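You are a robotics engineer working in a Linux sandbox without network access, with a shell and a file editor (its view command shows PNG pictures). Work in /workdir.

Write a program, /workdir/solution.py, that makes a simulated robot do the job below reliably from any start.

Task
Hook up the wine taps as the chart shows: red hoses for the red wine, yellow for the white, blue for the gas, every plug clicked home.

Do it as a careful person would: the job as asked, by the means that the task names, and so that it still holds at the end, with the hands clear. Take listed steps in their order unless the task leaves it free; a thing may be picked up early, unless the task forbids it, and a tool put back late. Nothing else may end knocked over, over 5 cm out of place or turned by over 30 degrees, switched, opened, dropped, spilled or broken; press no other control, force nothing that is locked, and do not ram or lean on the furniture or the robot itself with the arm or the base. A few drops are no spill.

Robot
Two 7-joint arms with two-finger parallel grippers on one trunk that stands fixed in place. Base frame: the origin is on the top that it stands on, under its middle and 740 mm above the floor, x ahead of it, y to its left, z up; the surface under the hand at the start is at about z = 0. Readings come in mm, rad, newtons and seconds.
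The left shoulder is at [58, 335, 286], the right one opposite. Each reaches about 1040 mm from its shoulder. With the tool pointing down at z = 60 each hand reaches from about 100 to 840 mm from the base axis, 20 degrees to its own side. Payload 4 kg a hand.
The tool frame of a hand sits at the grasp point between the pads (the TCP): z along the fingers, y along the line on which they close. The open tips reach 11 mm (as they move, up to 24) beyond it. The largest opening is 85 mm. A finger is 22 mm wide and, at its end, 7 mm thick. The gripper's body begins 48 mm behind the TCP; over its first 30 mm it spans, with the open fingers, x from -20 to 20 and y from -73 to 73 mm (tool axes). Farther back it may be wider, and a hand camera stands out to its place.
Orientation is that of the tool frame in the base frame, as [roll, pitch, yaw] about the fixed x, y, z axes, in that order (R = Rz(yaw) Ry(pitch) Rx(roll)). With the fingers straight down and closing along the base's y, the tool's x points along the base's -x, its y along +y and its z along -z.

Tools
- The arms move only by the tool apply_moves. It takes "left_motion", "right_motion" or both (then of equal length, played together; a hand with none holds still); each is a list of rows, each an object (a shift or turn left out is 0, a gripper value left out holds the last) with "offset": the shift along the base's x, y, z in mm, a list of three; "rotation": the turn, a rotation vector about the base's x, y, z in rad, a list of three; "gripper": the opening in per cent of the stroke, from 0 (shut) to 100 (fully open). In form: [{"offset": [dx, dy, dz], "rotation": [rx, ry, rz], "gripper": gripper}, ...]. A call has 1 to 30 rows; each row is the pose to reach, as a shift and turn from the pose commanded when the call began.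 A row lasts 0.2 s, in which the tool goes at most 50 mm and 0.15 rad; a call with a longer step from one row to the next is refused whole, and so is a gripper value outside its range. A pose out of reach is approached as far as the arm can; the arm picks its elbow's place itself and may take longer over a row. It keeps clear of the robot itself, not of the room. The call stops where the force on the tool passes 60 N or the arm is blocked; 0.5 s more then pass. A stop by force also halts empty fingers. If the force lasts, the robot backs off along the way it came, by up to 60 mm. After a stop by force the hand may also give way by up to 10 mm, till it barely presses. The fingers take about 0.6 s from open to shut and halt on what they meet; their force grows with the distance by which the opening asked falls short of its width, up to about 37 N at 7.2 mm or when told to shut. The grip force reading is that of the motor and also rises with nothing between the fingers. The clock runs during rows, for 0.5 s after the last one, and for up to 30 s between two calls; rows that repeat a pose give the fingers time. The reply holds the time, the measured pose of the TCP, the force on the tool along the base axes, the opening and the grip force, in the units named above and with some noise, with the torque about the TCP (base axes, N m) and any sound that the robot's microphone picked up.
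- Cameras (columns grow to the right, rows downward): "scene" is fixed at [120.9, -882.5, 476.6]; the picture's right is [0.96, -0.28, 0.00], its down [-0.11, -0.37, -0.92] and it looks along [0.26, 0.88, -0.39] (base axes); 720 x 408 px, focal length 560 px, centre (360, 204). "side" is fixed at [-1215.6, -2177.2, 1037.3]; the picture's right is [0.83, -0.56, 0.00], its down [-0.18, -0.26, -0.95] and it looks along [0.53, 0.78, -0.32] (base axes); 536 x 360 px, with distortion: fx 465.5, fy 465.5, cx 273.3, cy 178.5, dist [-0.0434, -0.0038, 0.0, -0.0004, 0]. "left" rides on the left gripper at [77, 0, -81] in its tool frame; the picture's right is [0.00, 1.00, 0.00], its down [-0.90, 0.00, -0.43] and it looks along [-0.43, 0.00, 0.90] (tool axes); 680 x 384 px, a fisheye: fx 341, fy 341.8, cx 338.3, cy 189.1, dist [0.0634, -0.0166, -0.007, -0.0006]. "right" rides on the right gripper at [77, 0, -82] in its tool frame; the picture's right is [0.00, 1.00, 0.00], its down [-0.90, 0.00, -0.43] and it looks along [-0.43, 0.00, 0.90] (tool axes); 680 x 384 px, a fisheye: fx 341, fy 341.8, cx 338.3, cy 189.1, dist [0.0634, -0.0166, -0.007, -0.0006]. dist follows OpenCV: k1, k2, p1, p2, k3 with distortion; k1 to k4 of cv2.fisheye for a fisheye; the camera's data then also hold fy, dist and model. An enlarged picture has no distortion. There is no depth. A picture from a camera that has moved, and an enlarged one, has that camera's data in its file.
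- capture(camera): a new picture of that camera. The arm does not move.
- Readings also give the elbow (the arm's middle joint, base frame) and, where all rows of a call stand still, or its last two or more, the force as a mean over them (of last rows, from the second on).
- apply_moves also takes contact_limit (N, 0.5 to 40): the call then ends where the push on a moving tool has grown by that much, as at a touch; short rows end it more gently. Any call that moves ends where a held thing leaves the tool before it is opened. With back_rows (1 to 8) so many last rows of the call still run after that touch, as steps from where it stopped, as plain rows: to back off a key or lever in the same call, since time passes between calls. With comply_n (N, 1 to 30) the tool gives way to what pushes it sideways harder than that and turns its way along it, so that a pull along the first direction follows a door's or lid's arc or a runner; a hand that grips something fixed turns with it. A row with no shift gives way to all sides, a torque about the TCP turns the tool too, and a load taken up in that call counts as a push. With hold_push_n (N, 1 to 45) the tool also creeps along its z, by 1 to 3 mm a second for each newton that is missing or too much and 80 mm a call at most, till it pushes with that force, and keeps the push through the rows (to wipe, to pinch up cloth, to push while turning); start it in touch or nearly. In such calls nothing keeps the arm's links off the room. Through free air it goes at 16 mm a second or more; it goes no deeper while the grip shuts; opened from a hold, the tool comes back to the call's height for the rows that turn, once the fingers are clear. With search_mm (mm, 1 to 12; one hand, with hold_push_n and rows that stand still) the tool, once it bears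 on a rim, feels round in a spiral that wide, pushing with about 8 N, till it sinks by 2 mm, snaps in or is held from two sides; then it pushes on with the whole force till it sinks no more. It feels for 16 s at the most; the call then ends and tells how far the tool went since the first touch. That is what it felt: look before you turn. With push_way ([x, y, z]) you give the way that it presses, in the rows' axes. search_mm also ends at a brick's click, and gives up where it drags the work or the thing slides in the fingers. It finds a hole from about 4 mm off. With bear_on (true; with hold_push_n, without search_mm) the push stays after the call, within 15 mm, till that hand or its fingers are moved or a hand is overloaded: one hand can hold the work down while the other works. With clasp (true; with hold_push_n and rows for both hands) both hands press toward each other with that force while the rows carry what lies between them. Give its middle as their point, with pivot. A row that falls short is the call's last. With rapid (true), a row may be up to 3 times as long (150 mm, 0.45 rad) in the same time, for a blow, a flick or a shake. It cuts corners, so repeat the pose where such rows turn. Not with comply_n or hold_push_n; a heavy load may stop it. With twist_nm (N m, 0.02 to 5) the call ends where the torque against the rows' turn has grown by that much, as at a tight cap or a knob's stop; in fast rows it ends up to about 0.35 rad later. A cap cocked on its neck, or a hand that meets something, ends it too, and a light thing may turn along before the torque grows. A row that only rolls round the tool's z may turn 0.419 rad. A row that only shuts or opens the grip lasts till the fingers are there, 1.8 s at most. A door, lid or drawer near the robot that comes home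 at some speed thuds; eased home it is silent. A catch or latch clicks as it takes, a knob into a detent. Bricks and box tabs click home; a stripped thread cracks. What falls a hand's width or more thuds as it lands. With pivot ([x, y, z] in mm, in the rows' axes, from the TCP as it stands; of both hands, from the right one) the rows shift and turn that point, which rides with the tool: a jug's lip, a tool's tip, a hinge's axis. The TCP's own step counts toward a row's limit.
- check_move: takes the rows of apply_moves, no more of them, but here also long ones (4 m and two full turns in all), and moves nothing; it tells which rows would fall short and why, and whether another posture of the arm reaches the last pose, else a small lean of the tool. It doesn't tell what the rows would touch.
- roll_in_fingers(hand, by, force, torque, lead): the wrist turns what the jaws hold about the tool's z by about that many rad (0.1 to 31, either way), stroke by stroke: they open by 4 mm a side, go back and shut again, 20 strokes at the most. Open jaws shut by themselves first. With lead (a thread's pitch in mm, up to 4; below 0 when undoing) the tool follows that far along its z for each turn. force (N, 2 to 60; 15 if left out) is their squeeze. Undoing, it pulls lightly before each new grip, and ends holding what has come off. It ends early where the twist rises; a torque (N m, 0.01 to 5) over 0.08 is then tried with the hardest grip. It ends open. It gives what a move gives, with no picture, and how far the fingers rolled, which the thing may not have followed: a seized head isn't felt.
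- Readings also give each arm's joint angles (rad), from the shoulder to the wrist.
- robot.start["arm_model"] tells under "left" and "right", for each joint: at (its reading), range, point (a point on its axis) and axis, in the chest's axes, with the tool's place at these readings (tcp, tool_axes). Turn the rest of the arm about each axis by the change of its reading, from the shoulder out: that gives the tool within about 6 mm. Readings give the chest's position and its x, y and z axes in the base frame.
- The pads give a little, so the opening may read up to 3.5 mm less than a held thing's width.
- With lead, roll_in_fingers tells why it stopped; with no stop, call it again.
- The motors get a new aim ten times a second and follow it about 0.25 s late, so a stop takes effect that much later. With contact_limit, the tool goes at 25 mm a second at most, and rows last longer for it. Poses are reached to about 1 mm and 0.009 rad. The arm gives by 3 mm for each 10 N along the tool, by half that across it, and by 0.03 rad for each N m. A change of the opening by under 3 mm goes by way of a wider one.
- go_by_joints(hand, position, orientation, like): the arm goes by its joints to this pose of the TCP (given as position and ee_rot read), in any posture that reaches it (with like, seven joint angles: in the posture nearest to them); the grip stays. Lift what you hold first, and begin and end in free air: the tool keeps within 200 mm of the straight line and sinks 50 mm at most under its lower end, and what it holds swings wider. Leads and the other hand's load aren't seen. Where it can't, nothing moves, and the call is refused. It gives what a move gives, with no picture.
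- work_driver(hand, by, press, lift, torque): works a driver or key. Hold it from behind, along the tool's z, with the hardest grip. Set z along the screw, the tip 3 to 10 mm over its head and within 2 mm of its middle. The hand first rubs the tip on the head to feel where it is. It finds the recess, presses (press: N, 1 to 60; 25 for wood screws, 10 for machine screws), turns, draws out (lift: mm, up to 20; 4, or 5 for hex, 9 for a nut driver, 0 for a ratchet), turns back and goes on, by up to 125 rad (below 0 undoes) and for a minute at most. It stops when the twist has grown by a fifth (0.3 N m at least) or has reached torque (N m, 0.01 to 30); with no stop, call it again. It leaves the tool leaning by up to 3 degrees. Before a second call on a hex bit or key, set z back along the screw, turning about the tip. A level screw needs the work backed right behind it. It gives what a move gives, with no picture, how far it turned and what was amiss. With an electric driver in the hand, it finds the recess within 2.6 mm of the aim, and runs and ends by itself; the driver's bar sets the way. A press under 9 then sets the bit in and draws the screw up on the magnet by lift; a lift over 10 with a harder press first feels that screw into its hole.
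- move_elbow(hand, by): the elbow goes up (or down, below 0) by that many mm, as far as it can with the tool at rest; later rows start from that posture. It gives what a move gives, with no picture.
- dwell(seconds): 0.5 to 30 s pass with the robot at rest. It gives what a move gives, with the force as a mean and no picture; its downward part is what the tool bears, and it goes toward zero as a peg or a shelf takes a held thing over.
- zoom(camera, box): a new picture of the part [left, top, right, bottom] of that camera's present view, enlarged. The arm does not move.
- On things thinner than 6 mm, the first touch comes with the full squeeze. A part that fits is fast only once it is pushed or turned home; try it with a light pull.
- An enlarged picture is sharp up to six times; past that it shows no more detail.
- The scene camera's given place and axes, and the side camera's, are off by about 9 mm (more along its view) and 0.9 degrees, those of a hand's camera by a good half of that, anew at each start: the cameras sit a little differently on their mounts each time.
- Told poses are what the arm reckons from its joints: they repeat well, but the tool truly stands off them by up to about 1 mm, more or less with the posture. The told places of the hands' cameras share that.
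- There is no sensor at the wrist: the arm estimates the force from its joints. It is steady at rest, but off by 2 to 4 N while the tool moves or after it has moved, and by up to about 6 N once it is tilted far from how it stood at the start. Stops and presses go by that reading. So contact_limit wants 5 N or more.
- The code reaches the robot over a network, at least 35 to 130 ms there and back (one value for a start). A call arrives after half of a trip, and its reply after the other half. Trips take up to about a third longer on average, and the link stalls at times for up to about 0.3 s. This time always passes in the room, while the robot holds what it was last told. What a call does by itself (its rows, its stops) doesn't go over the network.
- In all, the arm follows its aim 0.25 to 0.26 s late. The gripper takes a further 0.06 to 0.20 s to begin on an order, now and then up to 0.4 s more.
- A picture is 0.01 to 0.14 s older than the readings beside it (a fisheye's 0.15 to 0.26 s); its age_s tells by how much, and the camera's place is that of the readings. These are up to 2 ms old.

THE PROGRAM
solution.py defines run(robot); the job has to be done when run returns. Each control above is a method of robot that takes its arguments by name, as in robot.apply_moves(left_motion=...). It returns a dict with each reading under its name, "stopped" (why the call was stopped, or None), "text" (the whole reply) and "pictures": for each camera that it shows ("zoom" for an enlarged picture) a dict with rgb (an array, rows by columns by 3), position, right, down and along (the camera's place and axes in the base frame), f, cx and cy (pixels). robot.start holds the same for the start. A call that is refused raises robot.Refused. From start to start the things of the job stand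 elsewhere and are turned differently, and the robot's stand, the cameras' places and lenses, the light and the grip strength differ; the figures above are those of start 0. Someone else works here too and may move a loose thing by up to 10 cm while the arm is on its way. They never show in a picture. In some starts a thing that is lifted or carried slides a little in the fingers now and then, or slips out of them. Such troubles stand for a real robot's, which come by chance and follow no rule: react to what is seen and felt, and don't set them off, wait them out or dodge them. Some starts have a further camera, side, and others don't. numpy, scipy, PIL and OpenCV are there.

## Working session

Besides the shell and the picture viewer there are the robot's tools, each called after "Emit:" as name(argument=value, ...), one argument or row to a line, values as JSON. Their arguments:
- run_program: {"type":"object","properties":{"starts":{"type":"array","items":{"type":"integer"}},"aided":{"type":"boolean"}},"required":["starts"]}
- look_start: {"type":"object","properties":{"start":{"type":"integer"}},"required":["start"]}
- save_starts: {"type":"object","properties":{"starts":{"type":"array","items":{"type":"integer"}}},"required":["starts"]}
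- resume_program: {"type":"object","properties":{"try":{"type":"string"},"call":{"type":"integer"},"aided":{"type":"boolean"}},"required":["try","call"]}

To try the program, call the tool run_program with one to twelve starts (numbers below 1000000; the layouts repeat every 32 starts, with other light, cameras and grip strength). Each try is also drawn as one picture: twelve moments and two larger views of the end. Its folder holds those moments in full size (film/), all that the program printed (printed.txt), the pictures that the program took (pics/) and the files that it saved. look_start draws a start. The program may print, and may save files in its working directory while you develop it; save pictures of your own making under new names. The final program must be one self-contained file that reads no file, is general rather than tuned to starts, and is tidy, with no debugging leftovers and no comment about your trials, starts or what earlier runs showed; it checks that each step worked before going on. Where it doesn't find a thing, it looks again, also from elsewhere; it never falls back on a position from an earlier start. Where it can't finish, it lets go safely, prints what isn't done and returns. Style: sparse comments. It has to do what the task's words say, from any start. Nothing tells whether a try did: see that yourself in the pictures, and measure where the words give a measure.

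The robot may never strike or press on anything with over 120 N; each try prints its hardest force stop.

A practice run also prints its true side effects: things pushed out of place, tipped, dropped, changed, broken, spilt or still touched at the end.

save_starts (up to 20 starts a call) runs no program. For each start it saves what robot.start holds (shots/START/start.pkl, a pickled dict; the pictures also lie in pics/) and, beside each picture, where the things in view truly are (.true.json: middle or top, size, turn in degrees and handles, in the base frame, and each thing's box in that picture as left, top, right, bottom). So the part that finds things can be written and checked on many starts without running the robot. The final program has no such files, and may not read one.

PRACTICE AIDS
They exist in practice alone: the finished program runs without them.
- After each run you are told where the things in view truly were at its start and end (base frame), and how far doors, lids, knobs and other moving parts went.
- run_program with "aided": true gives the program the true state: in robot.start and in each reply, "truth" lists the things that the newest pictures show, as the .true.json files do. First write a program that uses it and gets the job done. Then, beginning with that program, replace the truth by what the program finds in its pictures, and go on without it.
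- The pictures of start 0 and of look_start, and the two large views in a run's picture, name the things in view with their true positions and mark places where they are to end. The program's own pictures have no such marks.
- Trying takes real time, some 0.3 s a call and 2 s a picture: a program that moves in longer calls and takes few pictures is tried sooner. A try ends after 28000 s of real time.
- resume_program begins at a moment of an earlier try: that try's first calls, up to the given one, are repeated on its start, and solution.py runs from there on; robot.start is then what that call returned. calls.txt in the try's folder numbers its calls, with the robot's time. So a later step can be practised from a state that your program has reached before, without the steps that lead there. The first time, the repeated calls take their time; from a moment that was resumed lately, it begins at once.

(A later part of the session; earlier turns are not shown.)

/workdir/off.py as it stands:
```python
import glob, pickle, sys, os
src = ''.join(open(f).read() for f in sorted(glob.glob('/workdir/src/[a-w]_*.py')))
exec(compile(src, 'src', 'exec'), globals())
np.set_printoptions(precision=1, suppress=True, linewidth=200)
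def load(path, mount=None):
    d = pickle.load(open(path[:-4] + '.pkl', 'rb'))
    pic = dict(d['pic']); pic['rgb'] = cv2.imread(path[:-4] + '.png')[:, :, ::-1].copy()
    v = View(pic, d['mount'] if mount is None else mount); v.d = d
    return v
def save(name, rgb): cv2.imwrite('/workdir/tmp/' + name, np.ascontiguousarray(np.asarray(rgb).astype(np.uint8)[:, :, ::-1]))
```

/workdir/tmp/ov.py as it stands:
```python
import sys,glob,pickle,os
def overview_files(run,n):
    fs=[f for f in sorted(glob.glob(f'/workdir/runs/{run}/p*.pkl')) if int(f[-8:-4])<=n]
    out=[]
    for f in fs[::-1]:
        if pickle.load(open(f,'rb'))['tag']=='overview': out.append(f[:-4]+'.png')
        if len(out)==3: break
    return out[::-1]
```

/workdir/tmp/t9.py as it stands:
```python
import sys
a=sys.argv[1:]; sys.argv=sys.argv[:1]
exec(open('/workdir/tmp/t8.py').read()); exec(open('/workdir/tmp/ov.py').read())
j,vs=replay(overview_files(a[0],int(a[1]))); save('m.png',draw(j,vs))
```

```bash
cd /workdir && for a in "011_start8 78" "011_start8 376" "011_start8 42" "011_start4 300"; do echo == $a; timeout 120 python3 tmp/t9.py $a 2>&1 | tail -14; done
```

```text
== 011_start8 78
red [365. 198.   8.]13 [360. 266.   8.]1 [343. 362.   8.]5 [337. 463.   8.]7 0-1:4,370* 2-3:4,375*
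yellow [400. 156.  45.]0 [287.  19.   8.]17 [357. 248.   8.]7 [314. -78.   8.]14 0-2:5,385* 1-3:8,370*
blue [ 299. -181.    8.]25 [ 371. -335.    8.]24 0-1:6,405*
choice r [365. 198.   8.] 7 66 0 [0. 0. 0.]
choice r [360. 266.   8.] 4 59 264 [0. 0. 0.]
choice r [343. 362.   8.] 2 64 0 [0. 0. 0.]
choice r [337. 463.   8.] 0 50 0 [0. 0. 0.]
choice y [357. 248.   8.] 1 -305 274 [0. 0. 0.]
choice b [ 299. -181.    8.] 6 44 0 [0. 0. 0.]
choice b [ 371. -335.    8.] 9 37 0 [0. 0. 0.]
-> shift yellow [357.4 248.1   8.4] [329.3 242.7   8.4] right 0 [-24. -12.   2.]
time 4.3 0.1
== 011_start8 376
red [372. 199.   8.]5 [355. 286.   8.]5 [343. 360.   8.]5 [336. 461.   8.]6 0-1:5,370* 2-3:4,370*
choice r [372. 199.   8.] 7 112 0 [0. 0. 0.]
choice r [355. 286.   8.] 4 35 12 [ 0.7 -8.   0. ]
choice r [343. 360.   8.] 2 78 0 [0. 0. 0.]
choice r [336. 461.   8.] 0 73 0 [0. 0. 0.]
-> connect red [342.7 360.5   8.4] 2 [0. 0. 0.] right 20
time 3.5 0.2
== 011_start8 42
yellow [355. 218.   8.]1 [287.  19.   8.]17 [314. -77.   8.]14 [358. 126.   8.]2 0-3:6,375* 1-2:8,365*
blue [ 299. -181.    8.]25 [ 372. -335.    8.]24 0-1:6,405*
choice r [359. 199.   8.] 7 97 268 [0. 0. 0.]
choice r [359. 259.   8.] 4 89 0 [0. 0. 0.]
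choice r [343. 362.   8.] 2 103 0 [0. 0. 0.]
choice r [337. 462.   8.] 0 89 0 [0. 0. 0.]
choice y [355. 218.   8.] 1 30 247 [0. 0. 0.]
choice y [287.  19.   8.] 5 34 0 [0. 0. 0.]
choice y [314. -77.   8.] 8 34 0 [0. 0. 0.]
choice y [358. 126.   8.] 3 38 0 [0. 0. 0.]
choice b [ 299. -181.    8.] 6 44 0 [0. 0. 0.]
choice b [ 372. -335.    8.] 9 36 0 [0. 0. 0.]
-> connect yellow [286.7  19.    8.4] 5 [0. 0. 0.] right 25
time 4.1 0.1
== 011_start4 300
yellow [401. 213.  45.]-2 [331. -23.  38.]-53 [337. -92.   8.]8 [ 346. -192.    8.]6 0-1:3,400* 2-3:9,375*
blue [ 291. -265.    8.]14 [ 333. -430.    8.]12 0-1:5,410*
choice y [331. -23.  38.] 3 -294 211 [0. 0. 0.]
choice b [ 291. -265.    8.] 6 113 0 [0. 0. 0.]
choice b [ 333. -430.    8.] 9 139 0 [0. 0. 0.]
-> shift yellow [330.8 -22.6  38. ] [268.1  64.8   8.4] right 0 [12. 60.  2.]
time 3.9 0.1
```

Emit:
run_program(
  starts=[4,8,9,12,16,19,23,24],
  aided=true,
)

```text
start 4: the program ran to its end; ended at 892 s after 585 calls; force stops 0; side effects: none; picture: runs/012_start4/film.png
truly, at the start (base frame, mm): red hose middle [142.0, 219.0, 4.0]; red plug middle [261.0, 249.0, 9.0], turned -100.0 degrees; red plug middle [244.0, 151.0, 9.0], turned -100.0 degrees; yellow hose middle [224.0, 29.0, 6.0]; yellow plug middle [296.0, 117.0, 9.0], turned -66.0 degrees; yellow plug middle [347.0, 50.0, 9.0], turned -59.0 degrees; red hose middle [234.0, 19.0, 4.0]; red plug middle [355.0, 72.0, 9.0], turned -87.0 degrees; red plug middle [335.0, -48.0, 9.0], turned -96.0 degrees; yellow hose middle [233.0, -154.0, 4.0]; yellow plug middle [339.0, -94.0, 9.0], turned -85.0 degrees; yellow plug middle [348.0, -193.0, 9.0], turned -85.0 degrees; blue hose middle [202.0, -377.0, 4.0]; blue plug middle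 [294.0, -266.0, 9.0], turned -76.0 degrees; blue plug middle [336.0, -431.0, 9.0], turned -76.0 degrees; white wine box middle [490.0, 213.0, 110.0], turned -92.0 degrees
truly, at the end (base frame, mm): red hose middle [305.0, 220.0, 30.0]; red plug middle [404.0, 335.0, 45.0], turned -90.0 degrees; red plug middle [404.0, 105.0, 45.0], turned -91.0 degrees; yellow hose middle [293.0, 134.0, 26.0]; yellow plug middle [396.0, 216.0, 45.0], turned -92.0 degrees; yellow plug middle [404.0, 55.0, 45.0], turned -90.0 degrees; red hose middle [303.0, -103.0, 24.0]; red plug middle [404.0, 4.0, 45.0], turned -88.0 degrees; red plug middle [404.0, -208.0, 45.0], turned -90.0 degrees; yellow hose middle [305.0, -159.0, 28.0]; yellow plug middle [404.0, -45.0, 45.0], turned -90.0 degrees; yellow plug middle [404.0, -272.0, 45.0], turned -90.0 degrees; blue hose middle [306.0, -245.0, 32.0]; blue plug middle [404.0, -96.0, 45.0], turned -88.0 degrees; blue plug middle [404.0, -390.0, 45.0], turned -91.0 degrees
Done: every plug clicked home as the chart shows.
END real 987 cpu 70 calls 585 clock 892.2

start 8: the program ran to its end; ended at 1701 s after 1166 calls; force stops 1, the hardest at 68 N; side effects: none; picture: runs/012_start8/film.png
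truly, at the start (base frame, mm): red hose middle [230.0, 404.0, 4.0]; red plug middle [338.0, 460.0, 9.0], turned -87.0 degrees; red plug middle [344.0, 360.0, 9.0], turned -87.0 degrees; yellow hose middle [246.0, 167.0, 4.0]; yellow plug middle [356.0, 217.0, 9.0], turned -89.0 degrees; yellow plug middle [359.0, 125.0, 9.0], turned -87.0 degrees; red hose middle [250.0, 220.0, 5.0]; red plug middle [361.0, 258.0, 8.0], turned -94.0 degrees; red plug middle [360.0, 197.0, 9.0], turned -77.0 degrees; yellow hose middle [195.0, -60.0, 4.0]; yellow plug middle [289.0, 18.0, 9.0], turned -74.0 degrees; yellow plug middle [316.0, -78.0, 9.0], turned -74.0 degrees; blue hose middle [231.0, -308.0, 4.0]; blue plug middle [301.0, -181.0, 9.0], turned -65.0 degrees; blue plug middle [374.0, -335.0, 9.0], turned -65.0 degrees; white wine box middle [498.0, 320.0, 110.0], turned -90.0 degrees
truly, at the end (base frame, mm): red hose middle [301.0, 318.0, 35.0]; red plug middle [398.0, 439.0, 45.0], turned -82.0 degrees; red plug middle [404.0, 205.0, 45.0], turned -91.0 degrees; yellow hose middle [343.0, 166.0, 38.0]; yellow plug middle [402.0, 310.0, 44.0], turned -81.0 degrees; yellow plug middle [402.0, 154.0, 45.0], turned -86.0 degrees; red hose middle [348.0, 16.0, 39.0]; red plug middle [404.0, 104.0, 45.0], turned -87.0 degrees; red plug middle [404.0, -106.0, 45.0], turned -96.0 degrees; yellow hose middle [306.0, -58.0, 21.0]; yellow plug middle [404.0, 55.0, 44.0], turned -89.0 degrees; yellow plug middle [404.0, -172.0, 45.0], turned -90.0 degrees; blue hose middle [306.0, -141.0, 35.0]; blue plug middle [404.0, 5.0, 45.0], turned -90.0 degrees; blue plug middle [404.0, -290.0, 45.0], turned -90.0 degrees
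Not done: no plug is home in yellow socket 2 from the left.
END real 1810 cpu 148 calls 1166 clock 1700.8

start 9: the program ran to its end; ended at 1008 s after 629 calls; force stops 0; side effects: none; picture: runs/012_start9/film.png
truly, at the start (base frame, mm): red hose middle [215.0, 369.0, 4.0]; red plug middle [329.0, 412.0, 9.0], turned -93.0 degrees; red plug middle [323.0, 312.0, 9.0], turned -93.0 degrees; yellow hose middle [178.0, 190.0, 4.0]; yellow plug middle [294.0, 231.0, 9.0], turned -95.0 degrees; yellow plug middle [286.0, 131.0, 9.0], turned -95.0 degrees; red hose middle [188.0, 47.0, 4.0]; red plug middle [309.0, 62.0, 9.0], turned -107.0 degrees; red plug middle [280.0, -33.0, 9.0], turned -107.0 degrees; yellow hose middle [187.0, -186.0, 6.0]; yellow plug middle [245.0, -70.0, 9.0], turned -49.0 degrees; yellow plug middle [317.0, -186.0, 9.0], turned -67.0 degrees; blue hose middle [117.0, -196.0, 4.0]; blue plug middle [244.0, -138.0, 9.0], turned -103.0 degrees; blue plug middle [221.0, -293.0, 9.0], turned -96.0 degrees; white wine box middle [448.0, 220.0, 110.0], turned -90.0 degrees
truly, at the end (base frame, mm): red hose middle [255.0, 218.0, 28.0]; red plug middle [353.0, 334.0, 45.0], turned -88.0 degrees; red plug middle [354.0, 106.0, 45.0], turned -92.0 degrees; yellow hose middle [246.0, 142.0, 29.0]; yellow plug middle [354.0, 220.0, 45.0], turned -90.0 degrees; yellow plug middle [354.0, 55.0, 45.0], turned -92.0 degrees; red hose middle [252.0, -102.0, 29.0]; red plug middle [354.0, 5.0, 45.0], turned -90.0 degrees; red plug middle [354.0, -208.0, 45.0], turned -91.0 degrees; yellow hose middle [255.0, -158.0, 27.0]; yellow plug middle [354.0, -45.0, 45.0], turned -90.0 degrees; yellow plug middle [354.0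, -272.0, 45.0], turned -91.0 degrees; blue hose middle [257.0, -243.0, 26.0]; blue plug middle [354.0, -96.0, 45.0], turned -88.0 degrees; blue plug middle [354.0, -390.0, 45.0], turned -91.0 degrees
Done: every plug clicked home as the chart shows.
END real 1038 cpu 81 calls 629 clock 1007.6

start 12: the program ran to its end; ended at 946 s after 640 calls; force stops 0; side effects: none; picture: runs/012_start12/film.png
truly, at the start (base frame, mm): red hose middle [213.0, 210.0, 4.0]; red plug middle [327.0, 257.0, 9.0], turned -92.0 degrees; red plug middle [323.0, 157.0, 9.0], turned -92.0 degrees; yellow hose middle [209.0, 52.0, 4.0]; yellow plug middle [315.0, 114.0, 9.0], turned -84.0 degrees; yellow plug middle [326.0, 15.0, 9.0], turned -84.0 degrees; red hose middle [256.0, -89.0, 4.0]; red plug middle [372.0, -46.0, 9.0], turned -94.0 degrees; red plug middle [363.0, -147.0, 9.0], turned -92.0 degrees; yellow hose middle [179.0, -98.0, 6.0]; yellow plug middle [295.0, -116.0, 9.0], turned -123.0 degrees; yellow plug middle [260.0, -187.0, 9.0], turned -115.0 degrees; blue hose middle [231.0, -433.0, 4.0]; blue plug middle [333.0, -331.0, 9.0], turned -81.0 degrees; blue plug middle [360.0, -499.0, 9.0], turned -81.0 degrees; white wine box middle [493.0, 102.0, 110.0], turned -90.0 degrees
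truly, at the end (base frame, mm): red hose middle [305.0, 119.0, 31.0]; red plug middle [404.0, 235.0, 45.0], turned -89.0 degrees; red plug middle [404.0, 5.0, 45.0], turned -90.0 degrees; yellow hose middle [294.0, 28.0, 24.0]; yellow plug middle [399.0, 101.0, 45.0], turned -89.0 degrees; yellow plug middle [404.0, -45.0, 45.0], turned -90.0 degrees; red hose middle [303.0, -206.0, 31.0]; red plug middle [404.0, -95.0, 45.0], turned -90.0 degrees; red plug middle [404.0, -308.0, 45.0], turned -90.0 degrees; yellow hose middle [307.0, -262.0, 23.0]; yellow plug middle [404.0, -145.0, 45.0], turned -90.0 degrees; yellow plug middle [404.0, -372.0, 45.0], turned -91.0 degrees; blue hose middle [307.0, -343.0, 30.0]; blue plug middle [404.0, -195.0, 45.0], turned -89.0 degrees; blue plug middle [404.0, -490.0, 45.0], turned -91.0 degrees
Done: every plug clicked home as the chart shows.
END real 981 cpu 72 calls 640 clock 945.9

start 16: the program ran to its end; ended at 842 s after 538 calls; force stops 0; side effects: none; picture: runs/012_start16/film.png
truly, at the start (base frame, mm): red hose middle [136.0, 204.0, 4.0]; red plug middle [249.0, 250.0, 9.0], turned -92.0 degrees; red plug middle [245.0, 150.0, 9.0], turned -92.0 degrees; yellow hose middle [145.0, -3.0, 4.0]; yellow plug middle [173.0, 137.0, 10.0], turned -32.0 degrees; yellow plug middle [282.0, -4.0, 9.0], turned -65.0 degrees; red hose middle [237.0, -15.0, 5.0]; red plug middle [355.0, 32.0, 9.0], turned -95.0 degrees; red plug middle [336.0, -103.0, 8.0], turned -109.0 degrees; yellow hose middle [223.0, -205.0, 4.0]; yellow plug middle [321.0, -132.0, 9.0], turned -77.0 degrees; yellow plug middle [343.0, -230.0, 9.0], turned -77.0 degrees; blue hose middle [195.0, -403.0, 4.0];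 blue plug middle [306.0, -311.0, 9.0], turned -86.0 degrees; blue plug middle [317.0, -480.0, 9.0], turned -86.0 degrees; white wine box middle [497.0, 170.0, 110.0], turned -90.0 degrees
truly, at the end (base frame, mm): red hose middle [305.0, 167.0, 27.0]; red plug middle [404.0, 282.0, 45.0], turned -88.0 degrees; red plug middle [404.0, 55.0, 45.0], turned -91.0 degrees; yellow hose middle [297.0, 86.0, 28.0]; yellow plug middle [404.0, 170.0, 45.0], turned -90.0 degrees; yellow plug middle [404.0, 5.0, 45.0], turned -90.0 degrees; red hose middle [303.0, -151.0, 25.0]; red plug middle [404.0, -45.0, 45.0], turned -89.0 degrees; red plug middle [404.0, -258.0, 45.0], turned -90.0 degrees; yellow hose middle [305.0, -208.0, 28.0]; yellow plug middle [404.0, -95.0, 45.0], turned -90.0 degrees; yellow plug middle [404.0, -322.0, 45.0], turned -90.0 degrees; blue hose middle [307.0, -293.0, 32.0]; blue plug middle [404.0, -145.0, 45.0], turned -89.0 degrees; blue plug middle [404.0, -440.0, 45.0], turned -91.0 degrees
Done: every plug clicked home as the chart shows.
END real 896 cpu 59 calls 538 clock 842.4

start 19: the program ran to its end; ended at 782 s after 510 calls; force stops 0; side effects: none; picture: runs/012_start19/film.png
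truly, at the start (base frame, mm): red hose middle [235.0, 301.0, 4.0]; red plug middle [307.0, 400.0, 9.0], turned -60.0 degrees; red plug middle [357.0, 313.0, 9.0], turned -61.0 degrees; yellow hose middle [180.0, 189.0, 4.0]; yellow plug middle [292.0, 237.0, 9.0], turned -89.0 degrees; yellow plug middle [290.0, 159.0, 9.0], turned -80.0 degrees; red hose middle [260.0, 21.0, 4.0]; red plug middle [366.0, 75.0, 9.0], turned -87.0 degrees; red plug middle [377.0, -21.0, 9.0], turned -86.0 degrees; yellow hose middle [253.0, -137.0, 5.0]; yellow plug middle [370.0, -103.0, 9.0], turned -98.0 degrees; yellow plug middle [357.0, -202.0, 9.0], turned -98.0 degrees; blue hose middle [155.0, -202.0, 4.0]; blue plug middle [277.0, -124.0, 9.0], turned -93.0 degrees; blue plug middle [267.0, -293.0, 9.0], turned -93.0 degrees; white wine box middle [488.0, 216.0, 110.0], turned -92.0 degrees
truly, at the end (base frame, mm): red hose middle [305.0, 220.0, 31.0]; red plug middle [405.0, 335.0, 45.0], turned -90.0 degrees; red plug middle [404.0, 105.0, 45.0], turned -91.0 degrees; yellow hose middle [292.0, 135.0, 26.0]; yellow plug middle [394.0, 220.0, 45.0], turned -92.0 degrees; yellow plug middle [404.0, 55.0, 45.0], turned -90.0 degrees; red hose middle [303.0, -101.0, 28.0]; red plug middle [404.0, 5.0, 45.0], turned -90.0 degrees; red plug middle [404.0, -208.0, 45.0], turned -90.0 degrees; yellow hose middle [307.0, -175.0, 38.0]; yellow plug middle [404.0, -46.0, 45.0], turned -88.0 degrees; yellow plug middle [404.0, -272.0, 45.0], turned -90.0 degrees; blue hose middle [308.0, -232.0, 37.0]; blue plug middle [404.0, -95.0, 45.0], turned -89.0 degrees; blue plug middle [404.0, -389.0, 45.0], turned -92.0 degrees
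Done: every plug clicked home as the chart shows.
END real 844 cpu 60 calls 510 clock 782.3

start 23: the program ran to its end; ended at 949 s after 592 calls; force stops 0; side effects: none; picture: runs/012_start23/film.png
truly, at the start (base frame, mm): red hose middle [244.0, 302.0, 4.0]; red plug middle [347.0, 370.0, 9.0], turned -81.0 degrees; red plug middle [363.0, 271.0, 9.0], turned -81.0 degrees; yellow hose middle [126.0, 92.0, 6.0]; yellow plug middle [243.0, 138.0, 9.0], turned -91.0 degrees; yellow plug middle [233.0, 36.0, 9.0], turned -93.0 degrees; red hose middle [202.0, 29.0, 4.0]; red plug middle [320.0, 62.0, 9.0], turned -99.0 degrees; red plug middle [304.0, -38.0, 9.0], turned -99.0 degrees; yellow hose middle [244.0, -188.0, 4.0]; yellow plug middle [253.0, -58.0, 9.0], turned -28.0 degrees; yellow plug middle [370.0, -143.0, 9.0], turned -48.0 degrees; blue hose middle [205.0, -206.0, 5.0]; blue plug middle [335.0, -135.0, 9.0], turned -94.0 degrees; blue plug middle [307.0, -299.0, 9.0], turned -93.0 degrees; white wine box middle [493.0, 207.0, 110.0], turned -93.0 degrees
truly, at the end (base frame, mm): red hose middle [306.0, 221.0, 28.0]; red plug middle [404.0, 335.0, 45.0], turned -89.0 degrees; red plug middle [404.0, 105.0, 45.0], turned -91.0 degrees; yellow hose middle [294.0, 135.0, 27.0]; yellow plug middle [400.0, 212.0, 45.0], turned -93.0 degrees; yellow plug middle [404.0, 55.0, 45.0], turned -90.0 degrees; red hose middle [302.0, -102.0, 30.0]; red plug middle [404.0, 5.0, 45.0], turned -90.0 degrees; red plug middle [404.0, -208.0, 45.0], turned -91.0 degrees; yellow hose middle [305.0, -159.0, 24.0]; yellow plug middle [404.0, -46.0, 45.0], turned -88.0 degrees; yellow plug middle [404.0, -272.0, 45.0], turned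 -90.0 degrees; blue hose middle [307.0, -242.0, 29.0]; blue plug middle [404.0, -95.0, 45.0], turned -89.0 degrees; blue plug middle [404.0, -390.0, 45.0], turned -91.0 degrees
Done: every plug clicked home as the chart shows.
END real 997 cpu 69 calls 592 clock 948.8

start 24: the program ran to its end; ended at 1251 s after 793 calls; force stops 0; side effects: none; picture: runs/012_start24/film.png
truly, at the start (base frame, mm): red hose middle [166.0, 227.0, 4.0]; red plug middle [256.0, 309.0, 9.0], turned -71.0 degrees; red plug middle [288.0, 215.0, 9.0], turned -71.0 degrees; yellow hose middle [251.0, 116.0, 4.0]; yellow plug middle [361.0, 164.0, 8.0], turned -92.0 degrees; yellow plug middle [364.0, 64.0, 9.0], turned -92.0 degrees; red hose middle [325.0, 203.0, 17.0]; red plug middle [348.0, 107.0, 9.0], turned 33.0 degrees; red plug middle [323.0, 93.0, 9.0], turned -17.0 degrees; yellow hose middle [235.0, -26.0, 4.0]; yellow plug middle [355.0, -33.0, 9.0], turned -118.0 degrees; yellow plug middle [313.0, -121.0, 9.0], turned -117.0 degrees; blue hose middle [242.0, -314.0, 4.0]; blue plug middle [344.0, -212.0, 9.0], turned -81.0 degrees; blue plug middle [371.0, -379.0, 9.0], turned -81.0 degrees; white wine box middle [498.0, 270.0, 110.0], turned -90.0 degrees
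truly, at the end (base frame, mm): red hose middle [297.0, 266.0, 32.0]; red plug middle [391.0, 384.0, 45.0], turned -87.0 degrees; red plug middle [403.0, 155.0, 45.0], turned -92.0 degrees; yellow hose middle [283.0, 152.0, 23.0]; yellow plug middle [379.0, 230.0, 45.0], turned -76.0 degrees; yellow plug middle [404.0, 105.0, 45.0], turned -90.0 degrees; red hose middle [356.0, -91.0, 50.0]; red plug middle [404.0, -158.0, 45.0], turned 90.0 degrees; red plug middle [404.0, 54.0, 45.0], turned 94.0 degrees; yellow hose middle [304.0, -108.0, 29.0]; yellow plug middle [404.0, 5.0, 45.0], turned -89.0 degrees; yellow plug middle [403.0, -222.0, 45.0], turned -91.0 degrees; blue hose middle [307.0, -192.0, 27.0]; blue plug middle [404.0, -45.0, 45.0], turned -89.0 degrees; blue plug middle [404.0, -340.0, 45.0], turned -90.0 degrees
Done, but 1 of the plugs were only heard, not seen, to be home.
END real 1381 cpu 131 calls 793 clock 1250.5
```

```bash
cd /workdir && cp -r src src_012; for s in 8 24; do echo == $s; grep -E "SHIFT|CONNECT|SETBACK|CAUGHT|heard: [^s]|False|PRESS|REFUSED|stopped \(|aside|ring|inspect.*None" runs/012_start$s/log.txt | cut -c1-190; done
```

```text
== 8
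  [71] CONNECT yellow [287.1  18.4   8.4] 5 [0. 0. 0.]
  [105] CONNECT yellow [332.9 -87.2   8.4] 8 [0. 0. 0.]
  [142] CONNECT yellow [357.6 125.5   8.4] 3 [0. 0. 0.]
  [180] SHIFT yellow [359.6 246.7   8.4] [328.1 242.9   8.4] [-24. -12.   2.]
  [203] SHIFT yellow [345.5 252.8   8.4] [300.2 239.1   8.4] [ -0. -12.   2.]
  [226] SHIFT yellow [351.9 247.3   8.4] [291.9 232.6   8.4] [-24. -12.   2.]
  [252] SHIFT yellow [329.5 253.6   8.4] [289.2 237.2   8.4] [  0. -12.   2.]
  [277] SHIFT yellow [334.7 255.7   8.4] [264.4 227.1   8.4] [-12. -24.   2.]
  [302] SHIFT yellow [314.7 253.6   8.4] [278.3 229.7   8.4] [0. 0. 2.]
  [328] SHIFT yellow [324.8 259.9   8.4] [255.1 226.3   8.4] [-12. -24.   2.]
  [351] SHIFT yellow [305.7 256.3   8.4] [255.6 221.3   8.4] [  0. -24.   2.]
  [375] SHIFT yellow [300.8 244.5   8.4] [252.5 206.9   8.4] [  0. -24.   2.]
  [401] CONNECT yellow [294.6 234.4   8.4] 1 [0. 0. 0.]
  [422] ring [ 1.1 -1.   0. ] -0.0 1.0
  [441] CONNECT red [336.7 283.5   8.4] 4 [ 0.8 -3.9  0. ]
  [454] aside [1.3, -2.5, 1.1] None
  [479] SHIFT red [348.6 213.6   8.4] [238.5 115.3   8.4] [-24. -60.   2.]
  [491] CAUGHT
  [494] CAUGHT
  [497] CAUGHT
  [510] CONNECT red [306.  158.5   8.4] 7 [0. 0. 0.]
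  [521] SETBACK the fingers came down on something
  [533] CONNECT red [319.2 172.2   8.4] 7 [-6.1 10.4  0. ]
  [546] aside [-0.8, 0.0, 2.2] None
  [556] SETBACK stopped in row 7 (right hand): the force on the tool changed by as much as was asked; the commanded pose now lies on the row's line, as far along as the tool got
  [568] CONNECT red [331.9 177.7   8.4] 7 [-3.3  7.3  0. ]
  [581] aside [-0.1, -1.4, 1.4] None
  [609] CONNECT red [343.4 361.4   8.4] 2 [0. 0. 0.]
  [643] CONNECT red [327.9 405.9   8.4] 0 [0. 0. 0.]
  [661] ring [ 0.5 -1.   0. ] 7.2 1.0
  [681] CONNECT blue [ 299.4 -182.     8.4] 6 [0. 0. 0.]
  [719] CONNECT blue [ 345.5 -257.1    8.4] 9 [0. 0. 0.]
  [760] PRESS red [396.7 105.9  45. ]
  [772] pushed [ 0.4 -1.4  0.2] False
  [780] inspect 1 False 5.0
  [783] inspect 4 False -0.5
  [792] PRESS yellow [397.1 320.1  45. ]
  [799] SETBACK the fingers came down on something
  [806] inspect 1 False 7.0
  [814] inspect 7 False 5.75
  [818] PRESS yellow [395.1 320.1  45. ]
  [824] SETBACK the fingers came down on something
  [831] inspect 1 False 7.25
  [839] inspect 7 False 5.75
  [843] PRESS yellow [394.9 320.1  45. ]
  [852] SETBACK the fingers came down on something
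  [859] inspect 1 False 7.5
  [867] inspect 7 False 6.0
  [871] PRESS red [ 395.1 -107.4   45. ]
  [882] pushed [-4.3  0.7  1.1] False
  [889] inspect 7 False 0.75
  [900] inspect 1 False 7.0
  [911] SETBACK no plug that could go in next was found
  [925] inspect 1 False 7.0
  [936] SETBACK no plug that could go in next was found
  [950] inspect 1 False 7.25
  [961] SETBACK no plug that could go in next was found
  [975] inspect 1 False 6.75
  [987] SETBACK no plug that could go in next was found
  [1001] inspect 1 False 7.25
  [1012] SETBACK no plug that could go in next was found
  [1026] inspect 1 False 7.25
  [1037] SETBACK no plug that could go in next was found
  [1051] inspect 1 False 6.75
  [1063] SETBACK no plug that could go in next was found
  [1077] inspect 1 False 7.25
  [1088] SETBACK no plug that could go in next was found
  [1102] inspect 1 False 6.5
  [1113] SETBACK no plug that could go in next was found
  [1127] inspect 1 False 7.0
  [1139] SETBACK no plug that could go in next was found
  [1153] inspect 1 False 6.5
  [1164] SETBACK no plug that could go in next was found
== 24
  [81] CONNECT yellow [355.5 -36.2   8.4] 5 [0. 0. 0.]
  [116] CONNECT yellow [ 324.3 -138.3    8.4] 8 [0. 0. 0.]
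  [157] CONNECT blue [ 344.1 -215.3    8.4] 6 [-3.7 35.8  0. ]
  [170] aside [-1.2, 4.0, -0.6] None
  [198] CONNECT blue [ 358.5 -314.6    8.4] 9 [0. 0. 0.]
  [233] CONNECT yellow [364.4  60.9   8.4] 3 [0. 0. 0.]
  [269] SHIFT yellow [362.6 164.3   8.4] [284.2 165.6   8.4] [-36.  36.   2.]
  [280] SETBACK the fingers did not close on the right thing
  [292] CONNECT yellow [382.8 180.5   8.4] 1 [0. 0. 0.]
  [313] ring [ 0.1 -0.1  0. ] -0.1 0.68
  [334] CONNECT red [325.4  89.8   8.4] 4 [-23.7  -3.5   0. ]
  [347] aside [-0.5, -1.5, 0.5] None
  [349] SETBACK the fingers came down on something
  [361] CONNECT red [324.6  90.7   8.4] 4 [-23.8  -3.    0. ]
  [374] aside [-2.0, -0.5, 0.4] None
  [376] SETBACK the fingers came down on something
  [388] SHIFT red [289.  213.6   8.4] [261.9 204.8   8.4] [  0. -12.   2.]
  [411] SHIFT red [292.  193.6   8.4] [263.5 192.3   8.4] [-24.  12.   2.]
  [424] CAUGHT
  [427] CAUGHT
  [430] CAUGHT
  [433] t=706.0 apply_moves heard: pop
  [446] inspect 7 False None
  [451] inspect 4 False None
  [456] inspect 0 False None
  [458] inspect 1 True None
  [460] inspect 2 False None
  [461] inspect 3 True None
  [464] inspect 1 True None
  [474] CONNECT yellow [379.4 115.1   8.4] 3 [0. 0. 0.]
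  [509] CONNECT red [302.4 156.6   8.4] 4 [0. 0. 0.]
  [544] CONNECT red [241.4 144.4   8.4] 7 [0. 0. 0.]
  [584] SHIFT red [270.  207.2   8.4] [203.1 195.1   8.4] [-24.  36.   2.]
  [609] CONNECT red [246.  241.6   8.4] 2 [0. 0. 0.]
  [634] pushed [-6.8  0.5 -0.6] False
  [642] pushed [-4.8  0.4 -1.7] False
  [649] pushed [-5.6 -1.2  1.1] False
  [654] pushed [-4.2  0.2  0. ] False
  [659] pushed [-3.1  0.1 -0.6] False
  [662] SETBACK the plug did not click home
  [668] inspect 0 False None
  [670] inspect 1 True None
  [672] inspect 2 False None
  [686] inspect 1 True None
  [696] CONNECT red [249.  236.3   8.4] 2 [0. 0. 0.]
  [722] pushed [-3.1  0.5 -0.9] False
  [740] CONNECT red [279.1 326.5   8.4] 0 [0. 0. 0.]
  [758] ring [ 0.3 -0.1  0. ] 2.8 1.0
  [774] inspect 1 True None
  [790] inspect 1 True None
```

View /workdir/runs/012_start24/film.png

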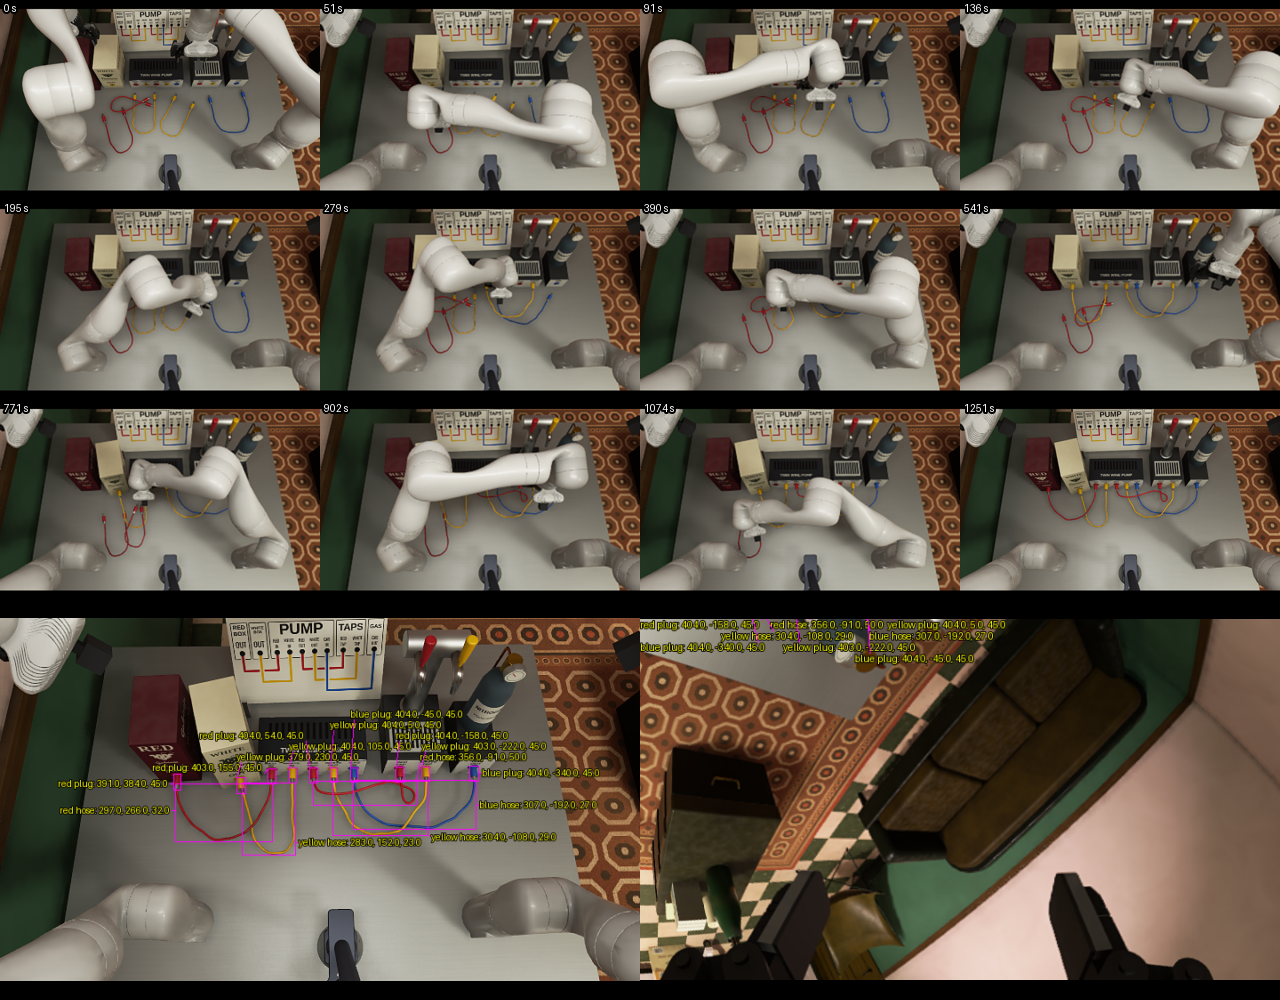

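```bash
cd /workdir && awk -F'[][]' '$2>=411 && $2<=434' runs/012_start24/calls_full.txt | sed 's/ q=\[[^]]*\]//' | cut -c1-260; echo; awk -F'[][]' '$2>=479 && $2<=502' runs/012_start8/calls_full.txt | sed 's/ q=\[[^]]*\]//' | cut -c1-260; grep -n "60 N\|force on the tool pass" runs/012_start8/calls_full.txt | cut -c1-400; cat tmp/t13.py; cat tmp/t4.py
```

```text
[411] t=638.8 capture right  
[412] t=659.0 go_by_joints right  p=[284.1, -40.8, 292.3] rpy=[3.105, -0.11, -3.04] F=[-0.4, -0.3, -0.3] w=85.2 g=0.0 
[413] t=661.3 go_by_joints right  p=[263.6, 169.6, 300.2] rpy=[3.14, 0.002, -2.971] F=[-0.3, -1.7, -1.4] w=85.2 g=0.0 
[414] t=661.3 check_move right  
[415] t=663.2 apply_moves right  p=[263.8, 192.0, 79.3] rpy=[-3.138, -0.002, -2.97] F=[0.0, -1.4, 0.2] w=16.8 g=0.0 
[416] t=664.3 dwell None  
[417] t=664.3 zoom right box=[224, 107, 427, 309] 
[418] t=666.3 apply_moves right  p=[263.6, 193.0, 42.7] rpy=[-3.14, -0.002, -2.97] F=[0.8, 0.8, 0.2] w=16.8 g=0.1 
[419] t=667.0 apply_moves right  p=[263.3, 192.3, 42.2] rpy=[-3.14, -0.002, -2.97] F=[0.8, 0.7, 0.0] w=16.8 g=0.1 
[420] t=668.4 apply_moves right contact_limit=9 p=[263.4, 192.1, 24.4] rpy=[-3.138, -0.002, -2.97] F=[0.1, -0.1, 0.8] w=16.8 g=0.0 
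[421] t=669.5 apply_moves right  p=[263.4, 192.2, 24.5] rpy=[-3.14, -0.002, -2.97] F=[-0.3, 0.1, 1.0] w=9.6 g=25.7 
[422] t=671.8 apply_moves right contact_limit=7 p=[241.9, 205.5, 26.9] rpy=[3.141, 0.003, -3.074] F=[3.9, -0.6, 1.2] w=9.6 g=25.8 
[423] t=672.7 apply_moves right  p=[242.2, 204.3, 27.2] rpy=[3.142, 0.008, -3.075] F=[4.1, -0.6, 1.1] w=22.4 g=0.1 
[424] t=676.4 apply_moves right contact_limit=8 p=[242.9, 201.8, 92.4] rpy=[-3.138, 0.018, -3.084] F=[3.6, -2.5, -1.7] w=22.4 g=0.1 stopped in row 9 (right hand): the force on the tool changed by as much as was asked; the commanded pose now lies on the row's l
[425] t=679.8 apply_moves right contact_limit=12 p=[240.1, 205.1, 32.1] rpy=[-3.14, 0.002, -3.07] F=[5.1, 0.0, 1.2] w=22.4 g=0.0 
[426] t=686.2 apply_moves right  p=[244.8, 204.7, 32.8] rpy=[3.142, 0.007, -3.079] F=[5.1, -0.6, 0.8] w=51.2 g=0.0 
[427] t=688.7 apply_moves right contact_limit=8 p=[243.8, 203.0, 68.6] rpy=[-3.14, 0.012, -3.084] F=[3.9, -2.2, -2.1] w=51.2 g=0.0 stopped in row 6 (right hand): the force on the tool changed by as much as was asked; the commanded pose now lies on the row's li
[428] t=692.6 apply_moves right contact_limit=12 p=[242.5, 204.4, 32.3] rpy=[3.141, 0.003, -3.074] F=[7.7, -1.0, 0.6] w=51.2 g=0.1 
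[429] t=694.5 apply_moves right  p=[239.2, 205.4, 31.8] rpy=[3.136, 0.002, -3.07] F=[4.7, -0.5, 0.8] w=8.8 g=0.6 
[430] t=698.1 apply_moves right contact_limit=8 p=[239.4, 203.7, 96.0] rpy=[3.138, 0.014, -3.079] F=[5.1, -0.7, -1.4] w=8.8 g=0.0 stopped in row 9 (right hand): the force on the tool changed by as much as was asked; the commanded pose now lies on the row's lin
[431] t=701.4 apply_moves right contact_limit=12 p=[239.6, 205.0, 31.9] rpy=[-3.141, 0.0, -3.072] F=[5.3, -0.1, 1.6] w=8.8 g=0.7 
[432] t=704.0 apply_moves right  p=[243.4, 204.5, 32.7] rpy=[-3.141, 0.004, -3.077] F=[5.7, -1.7, 0.1] w=73.2 g=0.0 
[433] t=706.0 apply_moves right  p=[230.1, 170.0, 300.4] rpy=[3.136, -0.009, -3.066] F=[-0.2, 0.7, -0.3] w=70.0 g=0.1 heard: pop
[434] t=707.0 apply_moves right  p=[231.4, 169.3, 300.5] rpy=[3.136, -0.009, -3.066] F=[-0.8, 1.6, -0.2] w=84.8 g=0.1 

[479] t=750.3 capture right  
[480] t=758.4 go_by_joints right  p=[271.5, -67.8, 292.3] rpy=[-3.138, -0.113, 2.899] F=[0.0, -0.8, 1.4] w=85.1 g=0.0 
[481] t=761.0 go_by_joints right  p=[238.2, 115.6, 299.7] rpy=[3.14, 0.0, 2.698] F=[3.0, -1.2, 1.9] w=85.1 g=0.3 
[482] t=761.0 check_move right  
[483] t=763.1 apply_moves right  p=[238.6, 114.5, 79.2] rpy=[-3.138, 0.0, 2.698] F=[1.4, -0.2, 0.6] w=17.2 g=0.0 
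[484] t=764.2 dwell None  
[485] t=764.2 zoom right box=[240, 93, 446, 299] 
[486] t=765.5 apply_moves right  p=[236.9, 112.2, 42.5] rpy=[-3.138, 0.0, 2.698] F=[0.8, -0.8, 2.6] w=17.2 g=0.0 
[487] t=766.9 apply_moves right contact_limit=9 p=[237.1, 111.9, 24.8] rpy=[-3.138, 0.0, 2.698] F=[2.1, -0.7, 3.3] w=17.2 g=0.1 
[488] t=768.1 apply_moves right  p=[237.3, 112.1, 24.8] rpy=[-3.14, 0.0, 2.698] F=[2.1, -0.2, 2.8] w=5.0 g=34.8 
[489] t=772.0 apply_moves right contact_limit=7 p=[215.0, 55.7, 26.2] rpy=[-3.141, 0.0, 2.698] F=[3.9, 1.7, 0.6] w=5.0 g=34.9 
[490] t=773.2 apply_moves right  p=[214.8, 54.7, 26.1] rpy=[-3.141, 0.0, 2.698] F=[2.5, -0.2, 0.1] w=22.8 g=0.0 
[491] t=779.8 apply_moves right contact_limit=8 p=[215.2, 56.0, 163.3] rpy=[3.138, 0.005, 2.695] F=[5.2, 1.4, -2.3] w=23.1 g=2.2 stopped in row 16 (right hand): the force on the tool changed by as much as was asked; the commanded pose now lies on the row's lin
[492] t=785.8 apply_moves right contact_limit=12 p=[211.8, 54.1, 30.6] rpy=[-3.142, -0.005, 2.695] F=[1.8, -0.8, 2.0] w=22.8 g=0.3 
[493] t=787.0 apply_moves right  p=[211.7, 54.1, 30.5] rpy=[-3.142, -0.005, 2.695] F=[1.7, -1.2, 2.0] w=50.2 g=0.1 
[494] t=793.5 apply_moves right contact_limit=8 p=[212.8, 55.1, 165.4] rpy=[-3.142, -0.005, 2.693] F=[5.7, -0.3, -2.0] w=50.5 g=1.3 stopped in row 16 (right hand): the force on the tool changed by as much as was asked; the commanded pose now lies on the row's 
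[495] t=799.5 apply_moves right contact_limit=12 p=[212.0, 54.3, 31.4] rpy=[-3.14, -0.005, 2.704] F=[0.7, 0.1, 1.0] w=50.2 g=0.3 
[496] t=800.8 apply_moves right  p=[212.3, 54.8, 31.3] rpy=[3.142, 0.0, 2.704] F=[3.1, 0.4, 0.2] w=10.6 g=1.5 
[497] t=806.8 apply_moves right contact_limit=8 p=[212.4, 55.9, 156.1] rpy=[3.135, 0.003, 2.704] F=[6.0, 1.7, -3.1] w=10.9 g=3.0 stopped in row 15 (right hand): the force on the tool changed by as much as was asked; the commanded pose now lies on the row's lin
[498] t=812.5 apply_moves right contact_limit=12 p=[211.9, 53.7, 30.8] rpy=[-3.131, -0.002, 2.695] F=[1.6, 0.4, 1.7] w=9.9 g=0.6 
[499] t=813.7 apply_moves right  p=[211.6, 53.3, 30.7] rpy=[-3.131, -0.003, 2.695] F=[1.7, 0.5, 1.2] w=70.0 g=0.1 
[500] t=816.9 apply_moves right  p=[241.1, 51.5, 251.7] rpy=[-3.065, 0.016, 2.648] F=[10.0, 5.2, -16.4] w=70.0 g=0.6 stops so far: 1, the hardest at 68 N | stopped in row 7 (right hand): the force on the tool passed its limit at 68 N (the readings are from aft
[501] t=819.1 apply_moves right  p=[245.1, 50.8, 245.0] rpy=[-3.042, 0.01, 2.639] F=[3.4, 1.0, -8.1] w=84.8 g=0.0 stops so far: 1, the hardest at 68 N
[502] t=821.5 apply_moves right  p=[302.7, 201.3, 291.2] rpy=[3.117, -0.225, -3.129] F=[0.0, -0.9, 1.2] w=85.1 g=0.1 stops so far: 1, the hardest at 68 N
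500:[500] t=816.9 apply_moves right  p=[241.1, 51.5, 251.7] rpy=[-3.065, 0.016, 2.648] F=[10.0, 5.2, -16.4] w=70.0 g=0.6 q=[1.066, 0.379, -0.096, 1.574, 0.047, 1.267, 1.473] stops so far: 1, the hardest at 68 N | stopped in row 7 (right hand): the force on the tool passed its limit at 68 N (the readings are from after the stop); the commanded pose is now the measured one
exec(open('/workdir/off.py').read()); exec(open('/workdir/tmp/ov.py').read()); import time
out=[]
for a in sys.argv[1:]:
    run,n=a.split(':'); vs=[load(f) for f in overview_files(run if '_' in run else '011_start'+run,int(n))]
    tops=[Top(v,(240,v.p[1]),np.array([230,480])) for v in vs]; t=time.time(); pts=[]
    ys=np.array([v.p[1] for v in vs])
    for c in COLOURS:
        for k,top in enumerate(tops):
            p=relief(top,[o for o in tops if o is not top],c)
            pts.append(p[abs(p[:,1:2]-ys).argmin(1)==k])
    pts=np.concatenate(pts); print(time.time()-t,len(pts))
    x,y=np.meshgrid(np.arange(440,120,-1.),np.arange(500,-500,-1.),indexing='ij'); P=np.dstack([x,y,np.full_like(y,8.5)])
    k=abs(y[...,None]-ys).argmin(-1); im=np.choose(k[...,None],[v.sample(P) for v in vs]); cl=np.zeros_like(im)
    for px,py,pz in pts[np.argsort(pts[:,2])]:
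        if 120<px<440 and abs(py)<498: cl[int(440-px):int(442-px),int(500-py):int(502-py)]=cv2.applyColorMap(np.uint8([[pz*4.5+25]]),cv2.COLORMAP_JET)[0,0,::-1]
    out.append(np.hstack([im,cl]))
save('m.png',np.vstack(out))
exec(open('/workdir/off.py').read())
def closeups(pat):
    for d in sorted(glob.glob(pat)):
        fs=[f for f in sorted(glob.glob(d+'/p*.pkl')) if pickle.load(open(f,'rb'))['tag']=='look_closely']
        for a,b in zip(fs[::2],fs[1::2]):
            vs=[load(a),load(b)]; c=vs[1].hit([340.,340.],BODY_R*UP)
            q=min([q for q in vs[1].d['truth'] if 'plug' in q['name']],key=lambda q:np.linalg.norm(q['centre']-c))
            yaw=wrapped(q['yaw']+90); yaw=wrapped(yaw+180) if abs(yaw)>110 else yaw
            yield vs,Plug(q['name'].split()[0],np.array(q['centre'])-1.5*heading(yaw),yaw),q,b
if __name__=='__main__':
  tiles=[]
  for vs,p,q,f in closeups('runs/010_start4'):
    p.centre[2]=8.5
    g,share=fit_plug(vs,p)
    for v in vs:
        im=v.rgb.copy(); e,_=outline_edges(v,g,2.0)
        cv2.polylines(im,[cv2.convexHull(v.project(rims(p)).astype(np.float32)).astype(np.int32)],True,(0,255,0),1)
        for x in e: cv2.circle(im,(int(x[0]+.5),int(x[1]+.5)),2,(255,255,255),-1)
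        tiles.append(im[160:520,190:490])
  save('m.png',np.vstack([np.hstack(tiles[i:i+4]) for i in (2,12)]))
```

```bash
cd /workdir && cat > solution.py <<'E'
import cv2, numpy as np
def run(robot):
    n=[0]
    def shot(tag):
        robot.dwell(seconds=0.5)
        r=robot.capture(camera='right'); cv2.imwrite(f'{tag}_hand.png', r['pictures']['right']['rgb'][:,:,::-1])
        p=np.array(r['right_position'])+[0,0,-15]
        for cam in ('scene','side'):
            if cam not in robot.capture(camera='scene')['pictures'] and cam=='side':
                try: c=robot.capture(camera=cam)['pictures'][cam]
                except Exception: continue
            c=robot.capture(camera=cam)['pictures'][cam]
            d=p-np.array(c['position']); z=d@c['along']; u=c['cx']+c['f']*(d@c['right'])/z; v=c['cy']+c['f']*(d@c['down'])/z
            h=max(35,c['f']*90/z)
            try: cv2.imwrite(f'{tag}_{cam}.png', robot.zoom(camera=cam,box=[int(u-h),int(v-h),int(u+h),int(v+h)])['pictures']['zoom']['rgb'][:,:,::-1])
            except Exception as e: print(e)
        print(tag, r['right_position'], r['right_contact_force'], r['right_grip_width'])
    shot('a')
    robot.apply_moves(right_motion=[{'offset':[0,0,10*k]} for k in range(1,5)]); shot('b')
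    robot.apply_moves(right_motion=[{'gripper':70}]); shot('c')
    robot.apply_moves(right_motion=[{'offset':[0,0,10*k]} for k in range(1,6)]); shot('d')
E
head -c 600 runs/012_start8/calls.txt; grep -nE "^ *(488|489|490|491)\b" runs/012_start8/calls.txt | cut -c1-200
```

```text
1 1.4 s apply_moves
2 2.8 s apply_moves
3 7.3 s go_by_joints
4 9.0 s go_by_joints
5 11.6 s go_by_joints
6 14.3 s apply_moves
7 15.4 s dwell
8 15.5 s capture
9 17.3 s apply_moves
10 18.4 s dwell
11 18.5 s capture
12 20.3 s apply_moves
13 21.4 s dwell
14 21.5 s capture
15 23.3 s apply_moves
16 24.5 s apply_moves
17 25.6 s dwell
18 25.7 s capture
19 27.5 s apply_moves
20 28.6 s dwell
21 28.7 s capture
22 31.2 s apply_moves
23 32.3 s dwell
24 32.4 s capture
25 34.2 s apply_moves
26 35.4 s dwell
27 35.5 s capture
28 37.7 s apply_moves
29 38.8 s dwell
30 38.9 s capture
31 43.7 s apply_moves
32 44.9 488:488 768.1 s apply_moves
489:489 772.0 s apply_moves
490:490 773.2 s apply_moves
491:491 779.8 s apply_moves
```

View /workdir/runs/012_start8/p0485.png

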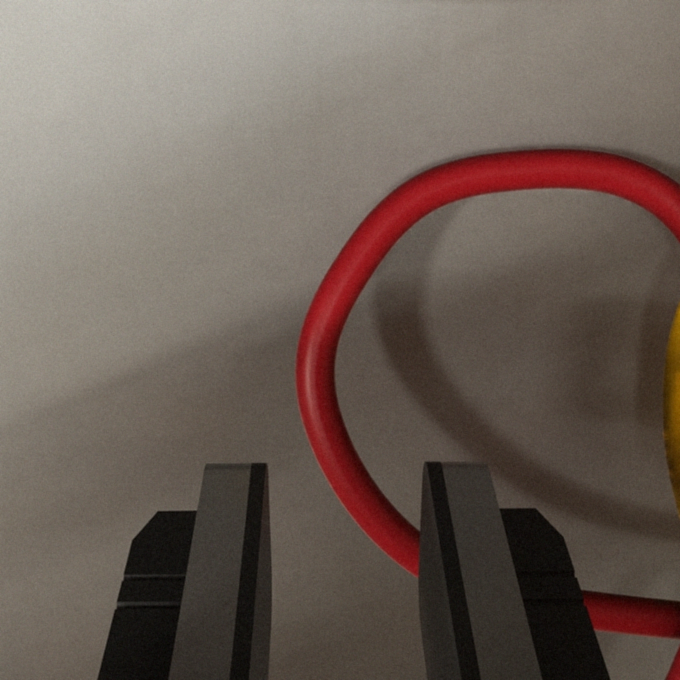

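Emit:
resume_program(
  try="012_start8",
  call=490,
)

```text
start 8: the program crashed; ended at 774 s after 2 calls; force stops 0; side effects: wt hose red is still touched; picture: runs/013_start8/film.png
truly, at the start (base frame, mm): red hose middle [230.0, 404.0, 4.0]; red plug middle [338.0, 460.0, 9.0], turned -87.0 degrees; red plug middle [344.0, 360.0, 9.0], turned -87.0 degrees; yellow hose middle [246.0, 167.0, 4.0]; yellow plug middle [356.0, 217.0, 9.0], turned -89.0 degrees; yellow plug middle [359.0, 125.0, 9.0], turned -87.0 degrees; red hose middle [250.0, 220.0, 5.0]; red plug middle [361.0, 258.0, 8.0], turned -94.0 degrees; red plug middle [360.0, 197.0, 9.0], turned -77.0 degrees; yellow hose middle [195.0, -60.0, 4.0]; yellow plug middle [289.0, 18.0, 9.0], turned -74.0 degrees; yellow plug middle [316.0, -78.0, 9.0], turned -74.0 degrees; blue hose middle [231.0, -308.0, 4.0]; blue plug middle [301.0, -181.0, 9.0], turned -65.0 degrees; blue plug middle [374.0, -335.0, 9.0], turned -65.0 degrees; white wine box middle [498.0, 320.0, 110.0], turned -90.0 degrees
truly, at the end (base frame, mm): red hose middle [230.0, 404.0, 4.0]; red plug middle [338.0, 460.0, 9.0], turned -87.0 degrees; red plug middle [344.0, 360.0, 9.0], turned -87.0 degrees; yellow hose middle [307.0, 205.0, 33.0]; yellow plug middle [404.0, 319.0, 45.0], turned -88.0 degrees; yellow plug middle [404.0, 154.0, 45.0], turned -88.0 degrees; red hose middle [276.0, 102.0, 24.0]; red plug middle [404.0, 105.0, 45.0], turned -91.0 degrees; red plug middle [329.0, 160.0, 26.0], turned -32.0 degrees; yellow hose middle [304.0, -58.0, 29.0]; yellow plug middle [404.0, 55.0, 45.0], turned -90.0 degrees; yellow plug middle [404.0, -172.0, 45.0], turned -90.0 degrees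; blue hose middle [231.0, -308.0, 4.0]; blue plug middle [301.0, -181.0, 9.0], turned -65.0 degrees; blue plug middle [374.0, -335.0, 9.0], turned -65.0 degrees; white wine box middle [498.0, 320.0, 110.0], turned -90.0 degrees
Traceback (most recent call last):
  File "solution.py", line 18, in run
    shot('a')
    ~~~~^^^^^
  File "solution.py", line 7, in shot
    p=np.array(r['right_position'])+[0,0,-15]
               ~^^^^^^^^^^^^^^^^^^
KeyError: 'right_position'
```

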